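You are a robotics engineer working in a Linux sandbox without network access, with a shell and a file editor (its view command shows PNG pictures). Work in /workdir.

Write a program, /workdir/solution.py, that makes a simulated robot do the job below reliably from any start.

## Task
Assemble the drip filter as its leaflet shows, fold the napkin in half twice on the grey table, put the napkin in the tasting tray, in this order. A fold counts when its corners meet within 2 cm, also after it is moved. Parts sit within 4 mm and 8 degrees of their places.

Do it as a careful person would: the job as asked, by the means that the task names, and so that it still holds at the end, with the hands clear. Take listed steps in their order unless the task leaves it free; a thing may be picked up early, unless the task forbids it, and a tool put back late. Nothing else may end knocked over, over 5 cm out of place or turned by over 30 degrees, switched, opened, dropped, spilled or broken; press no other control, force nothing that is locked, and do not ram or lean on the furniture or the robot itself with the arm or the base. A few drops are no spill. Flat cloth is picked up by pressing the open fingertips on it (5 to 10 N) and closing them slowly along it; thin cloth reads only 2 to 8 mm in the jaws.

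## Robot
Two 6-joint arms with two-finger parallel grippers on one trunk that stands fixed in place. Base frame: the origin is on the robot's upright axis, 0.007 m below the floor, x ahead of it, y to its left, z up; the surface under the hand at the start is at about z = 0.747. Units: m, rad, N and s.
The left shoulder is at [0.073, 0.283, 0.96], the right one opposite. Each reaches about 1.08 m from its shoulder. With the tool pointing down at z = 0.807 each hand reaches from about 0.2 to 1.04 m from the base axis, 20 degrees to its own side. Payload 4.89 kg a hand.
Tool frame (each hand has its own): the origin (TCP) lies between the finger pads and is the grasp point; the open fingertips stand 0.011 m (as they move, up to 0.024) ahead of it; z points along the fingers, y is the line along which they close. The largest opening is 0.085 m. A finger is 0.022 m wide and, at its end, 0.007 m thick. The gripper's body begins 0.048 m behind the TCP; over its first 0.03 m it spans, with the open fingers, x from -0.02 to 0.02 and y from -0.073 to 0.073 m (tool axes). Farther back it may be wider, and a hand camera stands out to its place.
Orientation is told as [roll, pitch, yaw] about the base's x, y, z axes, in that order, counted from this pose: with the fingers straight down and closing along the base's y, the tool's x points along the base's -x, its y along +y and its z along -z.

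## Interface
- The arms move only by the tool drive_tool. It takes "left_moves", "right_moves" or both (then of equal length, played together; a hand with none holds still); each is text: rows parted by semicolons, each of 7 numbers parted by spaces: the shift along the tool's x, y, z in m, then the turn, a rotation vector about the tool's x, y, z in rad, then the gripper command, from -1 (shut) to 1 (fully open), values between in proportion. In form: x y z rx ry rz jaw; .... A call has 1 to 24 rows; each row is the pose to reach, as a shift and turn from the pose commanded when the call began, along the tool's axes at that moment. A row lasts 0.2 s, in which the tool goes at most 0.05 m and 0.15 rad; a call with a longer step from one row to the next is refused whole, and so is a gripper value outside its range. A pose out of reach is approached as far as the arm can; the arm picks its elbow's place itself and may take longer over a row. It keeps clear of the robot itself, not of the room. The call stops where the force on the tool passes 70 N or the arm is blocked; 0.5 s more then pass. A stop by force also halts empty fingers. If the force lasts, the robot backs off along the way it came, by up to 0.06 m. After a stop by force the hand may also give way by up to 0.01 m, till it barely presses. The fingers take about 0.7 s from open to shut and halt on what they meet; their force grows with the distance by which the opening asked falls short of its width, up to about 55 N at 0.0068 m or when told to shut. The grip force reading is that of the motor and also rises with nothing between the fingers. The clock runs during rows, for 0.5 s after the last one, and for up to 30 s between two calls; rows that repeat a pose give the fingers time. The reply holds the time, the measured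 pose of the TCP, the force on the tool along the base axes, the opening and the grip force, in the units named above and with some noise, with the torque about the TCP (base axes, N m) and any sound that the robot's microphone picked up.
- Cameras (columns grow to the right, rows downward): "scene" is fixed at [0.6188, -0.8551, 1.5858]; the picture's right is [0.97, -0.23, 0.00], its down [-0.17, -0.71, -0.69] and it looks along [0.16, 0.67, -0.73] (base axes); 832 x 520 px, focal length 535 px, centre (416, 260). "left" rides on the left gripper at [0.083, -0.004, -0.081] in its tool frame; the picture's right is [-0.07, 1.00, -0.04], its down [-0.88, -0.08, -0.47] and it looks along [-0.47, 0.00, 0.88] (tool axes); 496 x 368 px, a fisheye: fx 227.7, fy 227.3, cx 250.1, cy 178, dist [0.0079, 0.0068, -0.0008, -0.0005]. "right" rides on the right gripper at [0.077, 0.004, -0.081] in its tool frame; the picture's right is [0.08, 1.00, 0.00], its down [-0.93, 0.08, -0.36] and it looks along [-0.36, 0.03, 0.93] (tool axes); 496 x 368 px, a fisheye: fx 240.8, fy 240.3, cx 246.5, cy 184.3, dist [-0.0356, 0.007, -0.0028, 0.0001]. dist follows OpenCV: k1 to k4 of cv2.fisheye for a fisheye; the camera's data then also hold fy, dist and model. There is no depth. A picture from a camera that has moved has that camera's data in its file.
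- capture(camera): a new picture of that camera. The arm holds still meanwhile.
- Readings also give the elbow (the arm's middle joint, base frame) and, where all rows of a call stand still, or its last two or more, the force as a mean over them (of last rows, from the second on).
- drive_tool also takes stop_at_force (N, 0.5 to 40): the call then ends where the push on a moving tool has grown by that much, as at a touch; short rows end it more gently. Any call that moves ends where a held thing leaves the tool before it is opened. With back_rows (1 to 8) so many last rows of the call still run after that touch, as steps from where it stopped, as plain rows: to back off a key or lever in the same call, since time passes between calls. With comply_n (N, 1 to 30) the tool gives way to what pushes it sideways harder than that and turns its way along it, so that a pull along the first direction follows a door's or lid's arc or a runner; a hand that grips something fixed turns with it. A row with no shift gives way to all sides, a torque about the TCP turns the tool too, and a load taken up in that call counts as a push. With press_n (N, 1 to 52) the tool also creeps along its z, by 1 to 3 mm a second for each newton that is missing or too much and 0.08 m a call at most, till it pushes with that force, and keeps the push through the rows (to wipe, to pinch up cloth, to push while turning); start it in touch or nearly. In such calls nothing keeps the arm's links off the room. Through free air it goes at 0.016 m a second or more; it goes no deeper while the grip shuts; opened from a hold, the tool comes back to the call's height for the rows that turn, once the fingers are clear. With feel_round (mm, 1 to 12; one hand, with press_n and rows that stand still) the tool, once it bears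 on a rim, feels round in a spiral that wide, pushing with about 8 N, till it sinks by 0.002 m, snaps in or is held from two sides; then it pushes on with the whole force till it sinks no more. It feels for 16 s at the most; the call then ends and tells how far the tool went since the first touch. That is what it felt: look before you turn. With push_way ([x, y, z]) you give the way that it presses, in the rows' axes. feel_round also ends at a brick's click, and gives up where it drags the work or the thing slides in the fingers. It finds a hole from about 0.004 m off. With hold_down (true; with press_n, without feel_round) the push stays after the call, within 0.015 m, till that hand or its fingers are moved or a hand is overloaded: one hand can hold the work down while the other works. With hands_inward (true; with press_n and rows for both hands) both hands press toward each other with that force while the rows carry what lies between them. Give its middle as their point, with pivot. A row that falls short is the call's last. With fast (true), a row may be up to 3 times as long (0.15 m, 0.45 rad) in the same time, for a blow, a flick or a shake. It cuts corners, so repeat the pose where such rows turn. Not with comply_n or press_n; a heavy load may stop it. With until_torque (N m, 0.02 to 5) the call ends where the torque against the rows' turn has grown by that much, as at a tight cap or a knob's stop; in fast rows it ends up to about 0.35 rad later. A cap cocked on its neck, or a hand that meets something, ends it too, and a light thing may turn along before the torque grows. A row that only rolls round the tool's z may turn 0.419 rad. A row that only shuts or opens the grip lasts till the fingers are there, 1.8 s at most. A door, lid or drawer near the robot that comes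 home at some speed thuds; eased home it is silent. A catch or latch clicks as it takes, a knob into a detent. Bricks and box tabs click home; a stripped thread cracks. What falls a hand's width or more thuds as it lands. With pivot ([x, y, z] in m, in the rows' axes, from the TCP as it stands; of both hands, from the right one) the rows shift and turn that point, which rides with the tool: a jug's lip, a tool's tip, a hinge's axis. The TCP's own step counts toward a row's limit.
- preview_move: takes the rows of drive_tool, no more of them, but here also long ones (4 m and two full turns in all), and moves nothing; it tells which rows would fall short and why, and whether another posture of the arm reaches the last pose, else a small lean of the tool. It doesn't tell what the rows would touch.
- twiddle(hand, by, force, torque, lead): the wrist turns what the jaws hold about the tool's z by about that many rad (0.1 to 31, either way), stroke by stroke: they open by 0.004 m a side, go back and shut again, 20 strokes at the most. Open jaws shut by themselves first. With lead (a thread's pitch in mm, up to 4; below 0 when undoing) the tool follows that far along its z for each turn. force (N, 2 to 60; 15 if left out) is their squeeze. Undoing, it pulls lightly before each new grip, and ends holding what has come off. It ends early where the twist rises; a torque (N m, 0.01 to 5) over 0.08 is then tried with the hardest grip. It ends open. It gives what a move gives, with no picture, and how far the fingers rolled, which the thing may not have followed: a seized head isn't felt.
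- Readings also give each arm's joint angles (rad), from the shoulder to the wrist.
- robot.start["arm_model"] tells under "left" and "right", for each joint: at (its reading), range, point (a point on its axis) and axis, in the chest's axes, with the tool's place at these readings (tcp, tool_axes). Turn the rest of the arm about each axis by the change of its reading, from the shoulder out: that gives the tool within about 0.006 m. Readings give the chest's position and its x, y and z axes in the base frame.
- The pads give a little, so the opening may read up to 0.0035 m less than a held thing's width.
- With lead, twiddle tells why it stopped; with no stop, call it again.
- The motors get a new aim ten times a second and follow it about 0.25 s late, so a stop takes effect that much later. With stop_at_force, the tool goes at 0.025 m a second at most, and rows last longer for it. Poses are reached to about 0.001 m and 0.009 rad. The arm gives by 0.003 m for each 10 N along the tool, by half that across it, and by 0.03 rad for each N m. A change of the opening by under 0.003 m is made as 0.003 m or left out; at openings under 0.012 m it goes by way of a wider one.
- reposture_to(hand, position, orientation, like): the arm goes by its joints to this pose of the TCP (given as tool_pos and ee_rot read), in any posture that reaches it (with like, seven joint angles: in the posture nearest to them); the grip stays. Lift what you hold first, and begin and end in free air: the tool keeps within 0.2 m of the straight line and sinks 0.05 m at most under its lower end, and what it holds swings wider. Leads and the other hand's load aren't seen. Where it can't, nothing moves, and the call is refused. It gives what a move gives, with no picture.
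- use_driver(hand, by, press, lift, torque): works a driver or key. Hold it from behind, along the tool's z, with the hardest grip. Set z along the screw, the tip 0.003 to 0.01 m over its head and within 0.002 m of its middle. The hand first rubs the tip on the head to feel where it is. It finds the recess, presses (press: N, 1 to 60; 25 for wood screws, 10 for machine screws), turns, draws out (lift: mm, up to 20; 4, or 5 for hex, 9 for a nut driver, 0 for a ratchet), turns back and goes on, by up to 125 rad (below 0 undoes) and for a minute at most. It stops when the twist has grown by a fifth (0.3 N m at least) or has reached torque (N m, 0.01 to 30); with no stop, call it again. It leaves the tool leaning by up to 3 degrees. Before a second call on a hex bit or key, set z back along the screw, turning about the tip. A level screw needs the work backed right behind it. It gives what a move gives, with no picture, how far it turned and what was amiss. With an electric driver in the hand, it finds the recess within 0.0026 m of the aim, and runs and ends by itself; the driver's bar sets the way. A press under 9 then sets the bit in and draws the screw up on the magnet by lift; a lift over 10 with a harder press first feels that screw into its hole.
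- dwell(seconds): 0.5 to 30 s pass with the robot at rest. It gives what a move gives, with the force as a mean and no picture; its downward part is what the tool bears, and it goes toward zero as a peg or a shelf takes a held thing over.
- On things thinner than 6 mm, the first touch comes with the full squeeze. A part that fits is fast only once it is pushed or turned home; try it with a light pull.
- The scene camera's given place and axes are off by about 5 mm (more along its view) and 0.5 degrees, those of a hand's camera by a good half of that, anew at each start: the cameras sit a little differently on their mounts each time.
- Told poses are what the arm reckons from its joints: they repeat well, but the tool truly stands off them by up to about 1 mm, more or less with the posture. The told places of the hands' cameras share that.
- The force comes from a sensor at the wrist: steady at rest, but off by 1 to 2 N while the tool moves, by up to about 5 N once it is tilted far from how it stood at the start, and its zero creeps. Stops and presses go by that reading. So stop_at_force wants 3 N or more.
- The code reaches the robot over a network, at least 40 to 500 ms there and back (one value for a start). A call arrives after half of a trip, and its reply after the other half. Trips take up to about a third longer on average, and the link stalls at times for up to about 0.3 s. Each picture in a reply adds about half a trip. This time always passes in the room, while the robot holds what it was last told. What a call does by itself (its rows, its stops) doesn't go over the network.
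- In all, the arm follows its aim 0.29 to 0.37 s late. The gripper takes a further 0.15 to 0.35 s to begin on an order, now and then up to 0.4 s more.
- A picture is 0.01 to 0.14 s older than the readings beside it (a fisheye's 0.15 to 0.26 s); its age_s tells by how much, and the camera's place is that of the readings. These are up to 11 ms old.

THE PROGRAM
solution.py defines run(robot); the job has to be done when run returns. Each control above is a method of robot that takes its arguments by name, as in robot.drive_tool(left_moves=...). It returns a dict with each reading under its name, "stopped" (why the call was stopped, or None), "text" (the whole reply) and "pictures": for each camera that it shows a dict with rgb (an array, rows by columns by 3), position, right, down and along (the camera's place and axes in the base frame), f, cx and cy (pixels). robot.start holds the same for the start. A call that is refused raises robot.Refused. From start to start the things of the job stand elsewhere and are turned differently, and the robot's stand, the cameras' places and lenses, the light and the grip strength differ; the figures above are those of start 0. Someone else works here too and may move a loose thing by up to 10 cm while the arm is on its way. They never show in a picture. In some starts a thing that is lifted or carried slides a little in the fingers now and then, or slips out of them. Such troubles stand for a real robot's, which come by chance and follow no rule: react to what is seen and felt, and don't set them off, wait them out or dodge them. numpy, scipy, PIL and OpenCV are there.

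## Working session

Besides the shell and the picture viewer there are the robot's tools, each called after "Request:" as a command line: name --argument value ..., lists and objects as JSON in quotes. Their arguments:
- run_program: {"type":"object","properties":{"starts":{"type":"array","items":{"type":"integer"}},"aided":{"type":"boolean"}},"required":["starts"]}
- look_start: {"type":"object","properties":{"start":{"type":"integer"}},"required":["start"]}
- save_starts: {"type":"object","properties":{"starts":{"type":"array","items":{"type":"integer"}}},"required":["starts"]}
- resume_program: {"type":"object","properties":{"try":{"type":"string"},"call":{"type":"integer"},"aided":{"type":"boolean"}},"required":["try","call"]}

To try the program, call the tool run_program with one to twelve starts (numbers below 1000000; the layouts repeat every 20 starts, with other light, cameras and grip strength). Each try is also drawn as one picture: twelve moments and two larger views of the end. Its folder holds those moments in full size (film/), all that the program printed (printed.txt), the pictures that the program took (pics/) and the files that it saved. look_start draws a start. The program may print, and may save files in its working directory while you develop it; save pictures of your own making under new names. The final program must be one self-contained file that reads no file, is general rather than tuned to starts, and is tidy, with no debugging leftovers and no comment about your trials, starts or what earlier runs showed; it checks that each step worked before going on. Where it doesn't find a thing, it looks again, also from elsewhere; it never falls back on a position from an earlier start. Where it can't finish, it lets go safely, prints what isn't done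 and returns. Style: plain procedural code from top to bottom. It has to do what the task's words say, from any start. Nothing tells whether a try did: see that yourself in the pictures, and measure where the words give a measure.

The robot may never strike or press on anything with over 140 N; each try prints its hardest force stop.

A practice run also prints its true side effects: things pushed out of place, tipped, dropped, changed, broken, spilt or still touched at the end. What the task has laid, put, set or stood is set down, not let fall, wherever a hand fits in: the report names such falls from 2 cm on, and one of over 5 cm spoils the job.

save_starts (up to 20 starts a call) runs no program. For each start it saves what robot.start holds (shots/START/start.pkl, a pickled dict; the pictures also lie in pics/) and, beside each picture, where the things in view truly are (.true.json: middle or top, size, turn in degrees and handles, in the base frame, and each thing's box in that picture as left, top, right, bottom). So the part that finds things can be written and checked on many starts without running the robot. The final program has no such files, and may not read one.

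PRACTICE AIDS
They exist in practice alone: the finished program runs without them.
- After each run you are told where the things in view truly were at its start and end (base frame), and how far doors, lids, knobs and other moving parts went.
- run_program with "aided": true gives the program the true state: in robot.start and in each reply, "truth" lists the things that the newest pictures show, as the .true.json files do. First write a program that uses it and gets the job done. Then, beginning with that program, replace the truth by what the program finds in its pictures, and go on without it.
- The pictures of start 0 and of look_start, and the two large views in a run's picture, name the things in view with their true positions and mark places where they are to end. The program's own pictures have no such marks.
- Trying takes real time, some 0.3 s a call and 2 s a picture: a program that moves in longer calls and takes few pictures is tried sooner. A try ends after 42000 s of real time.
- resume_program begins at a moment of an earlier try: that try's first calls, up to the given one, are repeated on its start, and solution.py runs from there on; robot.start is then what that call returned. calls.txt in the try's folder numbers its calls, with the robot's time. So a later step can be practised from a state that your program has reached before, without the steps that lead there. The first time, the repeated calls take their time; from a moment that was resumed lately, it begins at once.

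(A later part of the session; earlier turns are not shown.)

```bash
cd /workdir && wc -l src/*.py && ls && ls dev
```

```text
   60 src/00_head.py
  231 src/10_motion.py
  334 src/20_vision.py
  326 src/30_assembly.py
  107 src/40_napkin.py
  259 src/45_open.py
  184 src/47_fold.py
   35 src/50_main.py
 1536 total
__pycache__
build.sh
dev
pics
runs
shots
solution.py
src
start0
tmp
base0.py
cl.py
data.py
e1.py
e10.py
e11.py
e12.py
e13.py
e14.py
e15.py
e2.py
e3.py
e4.py
e5.py
e6.py
e7.py
e8.py
e9.py
ed.py
fc.py
fq.py
ft.sh
lay.py
lv.py
mock.py
mont.py
n.sh
nv.py
off.py
old_fold.py
old_fold2.py
p.sh
res.py
show.py
slides.py
snaps.py
src_035
src_036
src_037
src_040
stack.py
sum.sh
tail.py
```

```bash
cd /workdir && cat src/00_head.py src/10_motion.py
```

```text
"""Build the drip filter, fold the napkin twice, lay it in the tray.

Once the grey table is found, all places are in its frame: the origin is its front left corner,
x goes into its depth, y to the left (so the top lies at negative y) and z up from the top.
"""
from itertools import permutations, product

import cv2
import numpy as np
from scipy.ndimage import gaussian_filter1d, maximum_filter1d
from scipy.optimize import least_squares
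from scipy.spatial.transform import Rotation

HANDS = ("left", "right")
SIDE = dict(left=1, right=-1)
UP = np.array([0.0, 0.0, 1.0])
FINGERS_DOWN = np.diag([-1.0, 1.0, -1.0])
WIDE_OPEN = 0.085

world = {}  # the robot, its newest readings and what has been found out so far


def need(condition, complaint):
    """Give up the job with this complaint unless the condition holds."""
    if not condition:
        raise RuntimeError(complaint)


def length(v):
    return np.linalg.norm(v, axis=-1)


def unit(v):
    return np.asarray(v, float) / np.maximum(length(v), 1e-9)[..., None]


def at(xy, z):
    return np.array([xy[0], xy[1], z], float)


def heading(angle):
    return np.stack([np.cos(angle), np.sin(angle)], -1)


def bearing(v):
    return np.arctan2(v[1], v[0])


def wrap(angle):
    return (angle + np.pi) % (2 * np.pi) - np.pi


def turned(axes, angle):
    return Rotation.from_euler("z", angle).as_matrix() @ axes


def first(items):
    return items[0]


# ---------------------------------------------------------------- the arms

def to_table(point):
    return (np.asarray(point, float) - world["origin"]) @ world["axes"]


def tool_pose(hand):
    reply = world["reply"]
    turn = Rotation.from_euler("xyz", reply[hand + "_ee_rot"]).as_matrix() @ FINGERS_DOWN
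    return to_table(reply[hand + "_tool_pos"]), world["axes"].T @ turn


def finger_gap(hand):
    return world["reply"][hand + "_finger_gap"]


def attitude(yaw, lean=0.0):
    """Tool axes with level jaws; the fingers lean toward the yaw, the camera rides behind them."""
    return Rotation.from_euler("yz", [-lean, yaw]).as_matrix() @ FINGERS_DOWN


def tips_ahead(gap):
    """How far the fingertips stand ahead of the TCP at this opening."""
    return np.sqrt(0.057 ** 2 - (gap / 2 - 0.005) ** 2) - 0.0325


def fingertips(hand):
    place, axes = tool_pose(hand)
    return place + axes[:, 2] * tips_ahead(finger_gap(hand))


def tips_at(point, axes, gap=0.0):
    """The TCP's place with the lowest edge of the fingertips at this point."""
    return point - axes[:, 2] * tips_ahead(gap) + UP * (0.011 * abs(axes[2, 0]) + (gap / 2 + 0.007) * abs(axes[2, 1]))


def shoulder(hand):
    return to_table(world["shoulders"][hand])


def arm_shape(hand, place, axes):
    """The arm's wrist, knuckle, forearm end and elbow, its spare reach and its last joint's angle."""
    side, root = SIDE[hand], shoulder(hand)
    wrist = place - 0.242 * axes[:, 2]
    swing = bearing(wrist - root) + side * np.arcsin(min(1.0, 0.134 / length((wrist - root)[:2])))
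    across = at(heading(swing + np.pi / 2), 0)
    link = unit(np.cross(across, axes[:, 2])) * -1
    knuckle = wrist - 0.1 * link
    forearm = knuckle + side * 0.134 * across
    span = length(forearm - root)
    line = (forearm - root) / span
    along = min(0.425, (0.425 ** 2 - 0.392 ** 2 + span ** 2) / (2 * span))
    elbow = root + along * line + np.sqrt(0.425 ** 2 - along ** 2) * np.cross(line, across)
    spin = np.arctan2(np.cross(link, axes[:, 0]) @ axes[:, 2], -link @ axes[:, 0])
    return (wrist, knuckle, forearm, elbow), 0.817 - span, spin


def reaches(hand, place, axes):
    _, spare, spin = arm_shape(hand, place, axes)
    return spare > 0.012 and abs(spin) < 2.95


def arm_balls(hand, place, axes, gap):
    """Rows of centre and radius of balls that cover the hand, its camera and the forearm."""
    local = [(0, 0, -0.09, 0.042), (0, 0, -0.14, 0.045), (0, 0, -0.19, 0.045),
             (0.088, 0, -0.095, 0.034), (-0.055, 0, -0.13, 0.035)]
    for side in (1, -1):
        local += [(0, side * (gap / 2 + 0.002), tips_ahead(gap) - 0.011, 0.011),
                  (0, side * (gap / 2 + 0.011), -0.02, 0.016), (0, side * (gap / 4 + 0.033), -0.055, 0.022)]
    local = np.array(local)
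    (wrist, knuckle, forearm, elbow), _, _ = arm_shape(hand, place, axes)
    arm = [(*wrist, 0.06), (*knuckle, 0.055), (*(knuckle + forearm) / 2, 0.045), (*forearm, 0.055)]
    arm += [(*(forearm + t * (elbow - forearm)), 0.05) for t in (0.2, 0.4, 0.6, 0.8)]
    return np.vstack([np.c_[place + local[:, :3] @ axes.T, local[:, 3]], arm])


def room_beside(balls, xy, radius, top):
    """The least distance from these balls to an upright cylinder on the table."""
    return np.min(np.hypot(np.maximum(length(balls[:, :2] - xy) - radius, 0), np.maximum(balls[:, 2] - top, 0))
                  - balls[:, 3])


def room_left(balls, ignore=()):
    """The least distance from these balls to the things on the table, the leaflet and the next table's things."""
    x, y, z, radii = balls.T
    foot, inward = world["leaflet"]
    gaps = [np.hypot(np.maximum(0.02 - y, 0), np.maximum(z - 0.07, 0)),
            np.hypot(np.maximum(0.22 - y, 0), np.maximum(z - 0.16, 0)) + np.maximum(0.15 - x, 0),
            np.max([0.35 * z - 0.94 * (balls[:, :2] - foot) @ inward, z - 0.3, -0.63 - y], 0),
            np.where(radii > 0.03, z, 1.0)]
    return min([np.min(gaps - radii)] + [room_beside(balls, *thing) for name, thing in world["things"].items()
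                                         if name not in ignore])


def room_between(a, b):
    """The least distance between two sets of balls."""
    return np.min(length(a[:, None, :3] - b[:, :3]) - a[:, 3:] - b[:, 3])


def send_rows(rows, **options):
    """Drive the hands through rows of (place, axes, gap)."""
    moves = {}
    for hand, poses in rows.items():
        origin, frame = tool_pose(hand)
        moves[hand + "_moves"] = "; ".join(
            " ".join("%.5f" % v for v in (*((place - origin) @ frame),
                                          *Rotation.from_matrix(frame.T @ axes).as_rotvec(),
                                          np.clip(2 * gap / WIDE_OPEN - 1, -1, 1)))
            for place, axes, gap in poses)
        world["jaws"][hand] = poses[-1][2]
    world["reply"] = world["robot"].drive_tool(**moves, **options)
    return world["reply"]["stopped"]


def within_a_row(hand, place, axes):
    return length(place - tool_pose(hand)[0]) < 0.049 and Rotation.from_matrix(axes.T @ tool_pose(hand)[1]).magnitude() < 0.149


def between(hand, start, end, share):
    """The pose this share of the way; the last joint turns the way round that its range allows."""
    place = start[0] + share * (end[0] - start[0])
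    z = unit(start[1][:, 2] + share * (end[1][:, 2] - start[1][:, 2]))
    x = unit(start[1][:, 0] - z * (z @ start[1][:, 0]))
    axes = np.stack([x, np.cross(z, x), z], 1)
    spin = (1 - share) * arm_shape(hand, *start[:2])[2] + share * arm_shape(hand, *end[:2])[2]
    axes = axes @ Rotation.from_euler("z", arm_shape(hand, place, axes)[2] - spin).as_matrix()
    return place, axes, start[2] + share * (end[2] - start[2])


def travel(ways, step=0.045, **options):
    """Move the hands together through their lists of (place, axes, gap); None keeps a value."""
    now = {hand: (*tool_pose(hand), world["jaws"][hand]) for hand in ways}
    rows = {hand: [] for hand in ways}
    for stage in zip(*ways.values()):
        goal = {hand: [old if new is None else new for old, new in zip(now[hand], pose)]
                for hand, pose in zip(ways, stage)}
        count = 1
        for hand in ways:
            turn = np.hypot(length(goal[hand][1][:, 2] - now[hand][1][:, 2]) * 1.2,
                            arm_shape(hand, *goal[hand][:2])[2] - arm_shape(hand, *now[hand][:2])[2])
            shift = length(goal[hand][0] - now[hand][0])
            count = max(count, int(np.ceil(max(shift / step, (turn + 2.5 * shift) / 0.135))))
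        for hand in ways:
            rows[hand] += [between(hand, now[hand], goal[hand], (i + 1) / count) for i in range(count)]
        now = goal
    total = len(rows[hand])
    for chunk in np.array_split(np.arange(total), -(-total // 22)):
        if not all(within_a_row(hand, *rows[hand][chunk[0]][:2]) for hand in ways):
            return "it fell behind"
        stopped = send_rows({hand: [rows[hand][i] for i in chunk] for hand in ways}, **options)
        if stopped:
            return stopped
    return None


def move(hand, place=None, axes=None, gap=None, **options):
    return travel({hand: [(place, axes, gap)]}, **options)


def feel_down(hand, place):
    """Sink till something is touched at or up to 5 mm under this place. Tells how far above it that was."""
    for _ in range(3):
        before = tool_pose(hand)[0][2]
        move(hand, place - 0.005 * UP, stop_at_force=3.5, step=0.003)
        height = tool_pose(hand)[0][2]
        if height < place[2] + 0.0015 or height > before - 0.0006:
            break
    return height - place[2]


def work_fingers(hand, gap):
    """Open or close to this gap while the fingertips stay where they are."""
    place, axes = tool_pose(hand)
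    now = finger_gap(hand)
    gaps = np.linspace(now, gap, max(2, int(abs(gap - now) / 0.004) + 1))[1:]
    send_rows({hand: [(place + axes[:, 2] * (tips_ahead(now) - tips_ahead(g)), axes, g) for g in gaps]})


def pull_into_reach(hand, place, axes):
    """The place, drawn toward the shoulder as far as the arm needs."""
    place = np.array(place, float)
    while arm_shape(hand, place, axes)[1] < 0.015:
        place[:2] += 0.005 * unit((shoulder(hand) - place)[:2])
    return place


def glide(hand, place, axes, gap=None, load=np.zeros((0, 4))):
    """Go to a pose over everything in between, and tell whether the hand got there.

    A load (balls in the tool frame) is carried slowly and low.
    """
    start, end = (*tool_pose(hand), world["jaws"][hand]), (place, axes, world["jaws"][hand] if gap is None else gap)
    count = 2 + int(length((place - start[0])[:2]) / 0.02 + length(axes[:, 0] - start[1][:, 0]) / 0.2)
    poses = [between(hand, start, end, share) for share in np.linspace(0, 1, count)]
    lowest = max(min(start[0][2], place[2]), 0 if len(load) or count < 4 else 0.125)
    heights = []
    for xy, frame, jaws in poses:
        options = []
        for height in np.arange(lowest, max(lowest + 0.01, 0.3), 0.012):
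            point = pull_into_reach(hand, at(xy, height), frame)
            room = room_left(np.vstack([arm_balls(hand, point, frame, jaws), np.c_[point + load[:, :3] @ frame.T, load[:, 3]]]))
            options.append((room - 0.1 * height, height))
            if room > (0.006 if len(load) else 0.015):
                break
        heights.append(max(options)[1])
    heights = maximum_filter1d([start[0][2], *heights, place[2]], 3)[1:-1]
    heights = np.minimum(np.maximum.accumulate(heights), np.maximum.accumulate(heights[::-1])[::-1])
    way = [(pull_into_reach(hand, at(xy, height), frame), frame, jaws) for (xy, frame, jaws), height in zip(poses, heights)]
    bends = [pose for pose, bend in zip(way, np.r_[1, np.diff(heights, 2), 1]) if bend]
    travel({hand: bends + [end]}, step=0.028 if len(load) else 0.045)
    return length(tool_pose(hand)[0] - place) < 0.02


def fly(hand, place, axes, gap=None):
    need(glide(hand, place, axes, gap), "the %s arm was held up: %s" % (hand, world["reply"]["stopped"]))


def parked(hand):
    """The hand's pose beside the table's front, out of the other one's way."""
    return to_table(world["shoulders"][hand] * (1, 1.15, 1) + (0.4, 0, 0.1)), world["axes"].T @ attitude(0), WIDE_OPEN


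def park(hand):
    if length(tool_pose(hand)[0] - parked(hand)[0]) > 0.02:
        fly(hand, *parked(hand))


def other(hand):
    return HANDS[hand == "left"]
```

```bash
cd /workdir && cat src/20_vision.py
```

```text
# ---------------------------------------------------------------- pictures

def look(hand):
    """A picture from this hand's camera, with the hand's pose, all in the base frame."""
    picture = dict(world["robot"].capture(camera=hand)["pictures"][hand])
    place, axes = tool_pose(hand)
    picture.update(hand=hand, tcp=world["origin"] + world["axes"] @ place, tool=world["axes"] @ axes,
                   gap=finger_gap(hand), log=np.log(picture["rgb"].astype(np.float32) + 8))
    return picture


def camera_pose(picture):
    """The camera's place and axes, with the error of its mount taken out."""
    mount = world["mounts"][picture["hand"]]
    axes = world["axes"].T @ np.stack([picture["right"], picture["down"], picture["along"]], 1)
    return to_table(picture["position"]) + axes @ mount[:3], axes @ Rotation.from_rotvec(mount[3:]).as_matrix()


def project(picture, points):
    place, axes = camera_pose(picture)
    local = (points - place) @ axes
    off_axis = np.maximum(length(local[..., :2]), 1e-9)
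    angle = np.arctan2(off_axis, local[..., 2])
    bent = angle * np.polyval([*picture["dist"][::-1], 1.0], angle ** 2)
    return local[..., :2] * (bent / off_axis)[..., None] * (picture["f"], picture["fy"]) + (picture["cx"], picture["cy"])


def in_view(picture, points):
    """Which points lie inside the picture and aren't hidden by the camera's own gripper."""
    rows, columns = picture["rgb"].shape[:2]
    off = project(picture, points) - (columns / 2, rows / 2)
    seen = (abs(off[..., 0]) < columns / 2 - 3) & (abs(off[..., 1]) < rows / 2 - 3) & (length(off) < 0.49 * columns)
    tcp, tool = to_table(picture["tcp"]), world["axes"].T @ picture["tool"]
    eye, local = (camera_pose(picture)[0] - tcp) @ tool, (points - tcp) @ tool
    for face in (0.014, 0.0, -0.014):
        share = (eye[0] - face) / np.maximum(eye[0] - local[..., 0], 1e-6)
        y, z = (eye[k] + share * (local[..., k] - eye[k]) for k in (1, 2))
        behind = tips_ahead(picture["gap"]) + 0.003 - z
        outward = abs(y) - picture["gap"] / 2
        seen &= ~((share < 1) & (behind > 0) & (outward < np.minimum(0.012 + 0.6 * behind, 0.05))
                  & ((outward > -0.004) | (behind > 0.05)))
    return seen


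def sample(image, pixels):
    flat = pixels.reshape(-1, pixels.shape[-2], 2).astype(np.float32)
    values = cv2.remap(image, flat[..., 0], flat[..., 1], cv2.INTER_LINEAR, borderMode=cv2.BORDER_REPLICATE)
    return values.reshape(pixels.shape[:-1] + image.shape[2:])


def level_grid(low, high, step, z=0.0):
    """Points of a level rectangle; rows run along x, columns along y."""
    x, y = np.meshgrid(np.arange(low[0], high[0], step), np.arange(low[1], high[1], step), indexing="ij")
    return np.stack([x, y, np.full_like(x, z)], -1)


def plan_view(picture, grid):
    """The logarithm of the colour at the points of a level grid, and which of them are seen."""
    rows, columns = grid.shape[:2]
    step = grid[1, 0, 0] - grid[0, 0, 0]
    sparse = level_grid(grid[0, 0] - 2.5 * step, grid[-1, -1] + 8 * step, 4 * step, grid[0, 0, 2])
    layers = np.dstack([project(picture, sparse), in_view(picture, sparse)]).astype(np.float32)
    layers = cv2.resize(layers, None, fx=4, fy=4)[4:4 + rows, 4:4 + columns]
    return sample(picture["log"], layers[..., :2]), layers[..., 2] > 0.8


def blur(image, sigma):
    return cv2.GaussianBlur(image.astype(np.float32), (0, 0), sigma)


def best_line(evidence, grid, angles, low, high):
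    """Direction of the normal and distance from the origin of the line that gathers the most evidence."""
    xy, weights = grid[evidence != 0][:, :2], evidence[evidence != 0]
    bins = int((high - low) / 0.001)
    votes = np.array([np.histogram(xy @ heading(a), bins, (low, high), weights=weights)[0] for a in angles])
    votes = cv2.GaussianBlur(votes, (0, 1), 2.5)
    i, j = np.unravel_index(votes.argmax(), votes.shape)
    return angles[i], low + (j + 0.5) * (high - low) / bins, votes[i, j] * (grid[1, 0, 0] - grid[0, 0, 0]) ** 2 / 0.001


# ---------------------------------------------------------------- the grey table and the leaflet

def fit_table(pictures):
    """Put the frame on the corner between the front edge and the dark seam to the next table."""
    world["origin"], world["axes"] = at((0, 0), world["origin"][2]), np.eye(3)
    grid = level_grid((0.35, -0.55), (1.1, 0.75), 0.002)
    views = [plan_view(picture, grid) for picture in pictures]
    rise = sum(seen * np.clip(np.gradient(blur(view[..., 2], 1.0), axis=0), -0.12, 0.12) / 0.12 for view, seen in views)
    yaw, front, edge = best_line(rise * (grid[..., 1] < 0.1), grid, np.arange(-0.5, 0.5, 0.003), 0.35, 0.85)
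    depth = grid[..., :2] @ heading(yaw) - front
    dark = sum(seen * np.clip(cv2.morphologyEx(blur(view[..., 1], 0.7), cv2.MORPH_BLACKHAT, np.ones((1, 11))) - 0.08, 0, 0.25)
               for view, seen in views) / 0.25
    _, side, seam = best_line(dark * (depth > 0.01) * (depth < 0.38), grid,
                              yaw + np.pi / 2 + np.arange(-0.002, 0.0021, 0.002), -0.1, 0.65)
    world["axes"] = Rotation.from_euler("z", yaw).as_matrix()
    world["origin"] = world["origin"] + world["axes"] @ (front, side - 0.003, 0)
    return min(edge, seam) > 0.0004


def find_leaflet(pictures):
    """The leaflet's foot: the first long step up in brightness behind the working area."""
    grid = level_grid((0.3, -0.6), (0.6, -0.02), 0.002)
    rise = np.zeros(grid.shape[:2])
    for picture in pictures:
        view, seen = plan_view(picture, grid)
        red = cv2.morphologyEx(blur(view[..., 0], 0.7), cv2.MORPH_CLOSE, np.ones((7, 1)))
        rise += seen * np.clip(np.gradient(red, axis=0), -0.05, 0.05)
    angle, distance, _ = best_line(rise, grid - (0, -0.3, 0), np.arange(-0.3, 0.3, 0.005), 0.33, 0.57)
    world["leaflet"] = (heading(angle) * distance + (0, -0.3), heading(angle))


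# ---------------------------------------------------------------- the napkin and the tray by their colours

TRAY_RIM, TRAY_FLOOR = 0.028, 0.005


def tint_view(picture, grid):
    """A plan view in which the grey table's colour is zero, and what of it is seen."""
    view, seen = plan_view(picture, level_grid((0.01, -0.94), (0.5, -0.01), 0.006))
    warmth = view[seen] @ (1, 0, -1)
    grey = np.median(view[seen][warmth < np.percentile(warmth, 25) + 0.06], 0)
    view, seen = plan_view(picture, grid)
    return view - grey, seen


def largest_patch(mask):
    """The largest connected patch of a mask, with its holes filled."""
    outlines = cv2.findContours(np.uint8(mask), cv2.RETR_EXTERNAL, cv2.CHAIN_APPROX_NONE)[0]
    patch = np.zeros(mask.shape, np.uint8)
    if outlines:
        cv2.drawContours(patch, [max(outlines, key=cv2.contourArea)], 0, 1, -1)
    return patch > 0


def morph(mask, operation, size):
    return cv2.morphologyEx(np.uint8(mask), operation, cv2.getStructuringElement(cv2.MORPH_ELLIPSE, (size, size))) > 0


def note_patch(name, points, top):
    """Enter a flat thing among the obstacles as a set of small cylinders."""
    cells = np.unique(np.round(points[:, :2] / 0.02), axis=0) * 0.02
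    world["things"][name] = (cells[:, None], 0.008, top)


def find_heap(pictures):
    """Note where the crumpled napkin lies."""
    grid = level_grid((0.0, -0.75), (0.5, -0.2), 0.002, 0.01)
    views = [tint_view(picture, grid) for picture in pictures]
    votes = sum(seen * np.sign(view @ (1, -1, 0) - 0.38) for view, seen in views)
    heap = largest_patch(morph(morph(votes > 0, cv2.MORPH_CLOSE, 9), cv2.MORPH_OPEN, 9))
    need(heap.sum() > 1500, "the napkin isn't to be seen")
    note_patch("napkin", grid[heap], 0.04)


def tray_margin(points):
    """How far inside the tray's outline these points lie."""
    middle, yaw, size = world["tray"]
    return size / 2 - abs((points - middle) @ heading(yaw + np.array([0, np.pi / 2])).T).max(-1)


def find_tray(picture):
    """Note the middle, yaw and size of the tray's rim, in a picture from above it. Tells whether it was found."""
    grid = level_grid((-0.02, -0.95), (0.5, -0.55), 0.001, TRAY_RIM)
    view, seen = tint_view(picture, grid)
    view = blur(view, 1.0)
    eye = camera_pose(picture)[0]
    beyond = eye + (grid - eye) * eye[2] / (eye[2] - TRAY_RIM)
    cloth = morph(morph(view @ (1, -1, 0) > 0.42, cv2.MORPH_OPEN, 15), cv2.MORPH_DILATE, 15) & (tray_margin(grid[..., :2]) < 0)
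    wood = seen & (view @ (1, 0, -1) > 0.16) & ~cloth & (beyond[..., 0] > 0.004) & (beyond[..., 1] > -0.943)
    points = grid[largest_patch(morph(wood, cv2.MORPH_OPEN, 21))]
    if len(points) < 20000:
        return False
    middle, size, angle = cv2.minAreaRect(np.float32(points[:, :2]))
    if max(size) > 1.15 * min(size):
        return False
    world["tray"] = (np.array(middle), wrap(4 * np.radians(angle)) / 4, min(size))
    note_patch("tray", points[tray_margin(points[:, :2]) < 0.01], TRAY_RIM)
    return True


# ---------------------------------------------------------------- finding the filter's parts

# In the leaflet's order, at the kit's nominal size: outer radius, height, height of the foot in the
# finished stack, and the circular edges (radius, height) by which each part is known.
PARTS = {
    "coaster": dict(radius=0.043, height=0.013, foot=0.0, edges=[(0.043, 0.0122), (0.0337, 0.0112)]),
    "glass": dict(radius=0.032, height=0.078, foot=0.006,
                  edges=[(0.032, 0.078), (0.0285, 0.078), (0.032, 0.001), (0.032, 0.0135)]),
    "plate": dict(radius=0.040, height=0.017, foot=0.0775, edges=[(0.040, 0.0163), (0.037, 0.0163), (0.0295, 0.0105)]),
    "cup": dict(radius=0.0275, height=0.050, foot=0.0852, edges=[(0.0277, 0.050), (0.0243, 0.050)]),
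    "press": dict(radius=0.023, height=0.040, foot=0.087, edges=[(0.0232, 0.003), (0.0062, 0.039)]),
    "lid": dict(radius=0.029, height=0.028, foot=0.129, edges=[(0.0275, 0.0103), (0.029, 0.008), (0.0086, 0.026)]),
}
ROUND = np.c_[heading(np.linspace(0, 2 * np.pi, 72, endpoint=False)), np.zeros(72)]


def edge_field(picture, grid):
    """Edge directions as doubled angles, with a strength that levels off just above the picture's grain."""
    view, seen = plan_view(picture, grid)
    dx, dy = np.gradient(blur(view, 0.8), axis=(0, 1))
    power = (dx ** 2 + dy ** 2).sum(-1)
    weight = seen / (power + (3 * np.median(power[seen]) if seen.any() else 0) + 1e-6)
    return np.float32((dx ** 2 - dy ** 2).sum(-1) * weight), np.float32((2 * dx * dy).sum(-1) * weight), np.float32(seen)


def part_score(picture, name, grid, scale):
    """Maps of how well the part's edges show (0 to 1) if it stood at each grid point, and how much of it is in view."""
    step = grid[1, 0, 0] - grid[0, 0, 0]
    matches, shares = [], []
    for radius, height in np.array(PARTS[name]["edges"]) * scale:
        cosine, sine, seen = edge_field(picture, grid + UP * height)
        span = int(radius / step) + 3
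        x, y = np.mgrid[-span:span + 1, -span:span + 1]
        ring = np.exp(-(np.hypot(x, y) - radius / step) ** 2 / 0.5)
        ring, twice = ring / ring.sum(), 2 * np.arctan2(y, x)
        shares.append(cv2.filter2D(seen, -1, ring))
        match = cv2.filter2D(cosine, -1, ring * np.cos(twice)) + cv2.filter2D(sine, -1, ring * np.sin(twice))
        matches.append(np.maximum(match, 0) / np.maximum(shares[-1], 0.45))
    return np.exp(np.mean(np.log(np.array(matches) + 0.1), 0)) - 0.1, np.mean(shares, 0)


def tint_share(pictures, grid, mix, least, most):
    """In what share of the views a mix of the colour channels lies this far above the table's."""
    total, weight = 0.0, 0.2
    for picture in pictures:
        view, seen = plan_view(picture, grid + 0.012 * UP)
        if seen.any():
            tint = blur(view @ mix, 2.5)
            tint -= np.median(tint[seen])
            total, weight = total + (seen & (tint > least) & (tint < most)), weight + seen
    return blur(total / weight, 0.015 / (grid[1, 0, 0] - grid[0, 0, 0]))


def joint_score(pictures, name, grid, scale):
    """The part's score over several views, which may disagree by a few millimetres."""
    total, weight = 0.0, 0.3
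    for picture in pictures:
        score, share = part_score(picture, name, grid, scale)
        total, weight = total + cv2.dilate(score, np.ones((3, 3))) * share ** 2, weight + share ** 2
    score = blur(total / weight, 0.8)
    if name == "glass":
        return score * tint_share(pictures, grid, (-1.3, 2, -0.7), 0.035, 0.3)
    red = tint_share(pictures, grid, (1, -1, 0), 0.12, np.inf)
    return score * ((red > 0.4) == (name == "coaster"))


def edge_strength(pictures, name, feet, scale=None, axes=np.eye(3)):
    """For each trial place of the part's foot, the contrast across its edges."""
    edges = np.array(PARTS[name]["edges"]) * (scale or world["scale"])
    outline = (edges[:, 0, None, None] * ROUND + edges[:, 1, None, None] * UP) @ axes.T
    total = np.zeros(len(feet))
    for picture in pictures:
        pixels = project(picture, feet[:, None, None] + outline)
        normal = unit(np.roll(pixels, 1, 2) - np.roll(pixels, -1, 2))[..., ::-1] * (0.6, -0.6)
        contrast = length(sample(picture["log"], pixels + normal) - sample(picture["log"], pixels - normal))
        total += (np.sqrt(contrast) * in_view(picture, feet.mean(0) + outline) * edges[:, :1]).sum((1, 2))
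    return total


def refine(pictures, name, foot, span=0.003):
    """The best place of the part's foot near this one, at the same height."""
    for step in (span / 5, span / 20):
        feet = foot + level_grid((-5, -5), (5.5, 5.5), 1).reshape(-1, 3) * step
        foot = feet[edge_strength(pictures, name, feet).argmax()]
    return foot


def spot(picture, name, near, within):
    """Where the part stands, if within this distance of a place, and how well it shows there."""
    reach = within + 1.3 * PARTS[name]["radius"]
    grid = level_grid(near[:2] - reach, near[:2] + reach, 0.0008, near[2])
    score = part_score(picture, name, grid, world["scale"])[0] * (length(grid - near) <= within)
    return refine([picture], name, grid.reshape(-1, 3)[score.argmax()], 0.002), score.max()


def search_area():
    """A grid over the table's left part, and where on it a part can stand."""
    grid = level_grid((-0.03, -0.62), (0.54, 0.05), 0.0012)
    foot, inward = world["leaflet"]
    return grid, (grid[..., 0] > 0.005) & (grid[..., 1] < 0) & ((grid[..., :2] - foot) @ inward < -0.015)


def kit_scale(pictures):
    """The size of this kit, from the coaster: the round, red-brown thing."""
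    grid, free = search_area()
    score = sum(joint_score(pictures, "coaster", grid[::2, ::2], scale) for scale in (0.95, 1.05))
    near = grid[::2, ::2].reshape(-1, 3)[(score * free[::2, ::2]).argmax()]
    grid = level_grid(near[:2] - 0.06, near[:2] + 0.06, 0.001)
    return max(np.arange(0.86, 1.16, 0.01),
               key=lambda scale: sum(part_score(picture, "coaster", grid, scale)[0].max() for picture in pictures))


def find_parts(pictures, names):
    """Give each of these parts its own place on the table, the clearest first; also tell how well each shows."""
    grid, free = search_area()
    if "coaster" not in names:
        free &= length(grid - world["feet"]["coaster"]) > 0.055
    maps = {name: joint_score(pictures, name, grid, world["scale"]) * free for name in names}
    feet, scores = {}, {}
    while maps:
        name = max(maps, key=lambda n: maps[n].max())
        score = maps.pop(name)
        feet[name], scores[name] = grid.reshape(-1, 3)[score.argmax()], score.max()
        for other in maps:
            maps[other] *= length(grid - feet[name]) > 0.9 * (PARTS[name]["radius"] + PARTS[other]["radius"])
    return feet, scores


def calibrate(pictures, feet):
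    """Fit the cameras' mounts and the kit's scale so that all views agree on where the parts stand."""
    names = list(feet)
    for span in (0.007, 0.002):
        sights = []
        for picture in pictures:
            for i, name in enumerate(names):
                rim = UP * PARTS[name]["edges"][0][1] * world["scale"]
                ray = feet[name] + rim - camera_pose(picture)[0]
                if unit(ray)[2] < -0.55 and in_view(picture, feet[name] + rim + PARTS[name]["radius"] * ROUND).mean() > 0.8:
                    sights.append((picture, i, rim, project(picture, refine([picture], name, feet[name], span) + rim)))

        def misfit(values):
            world["mounts"] = dict(zip(HANDS, values[:12].reshape(2, 6)))
            errors = [project(picture, at(values[12 + 2 * i:], 0) + rim) - pixel for picture, i, rim, pixel in sights]
            return np.concatenate(errors + [values[:12] / np.tile([0.008] * 3 + [0.016] * 3, 2)])

        guess = np.concatenate([world["mounts"][hand] for hand in HANDS] + [feet[name][:2] for name in names])
        values = least_squares(misfit, guess, loss="soft_l1", f_scale=0.4, x_scale=0.001).x
        misfit(values)
        feet = {name: at(values[12 + 2 * i:], 0) for i, name in enumerate(names)}
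        world["scale"] = max(world["scale"] + np.arange(-0.03, 0.03, 0.003),
                             key=lambda s: sum(edge_strength(pictures, n, feet[n][None], s)[0] for n in names))
    return feet
```

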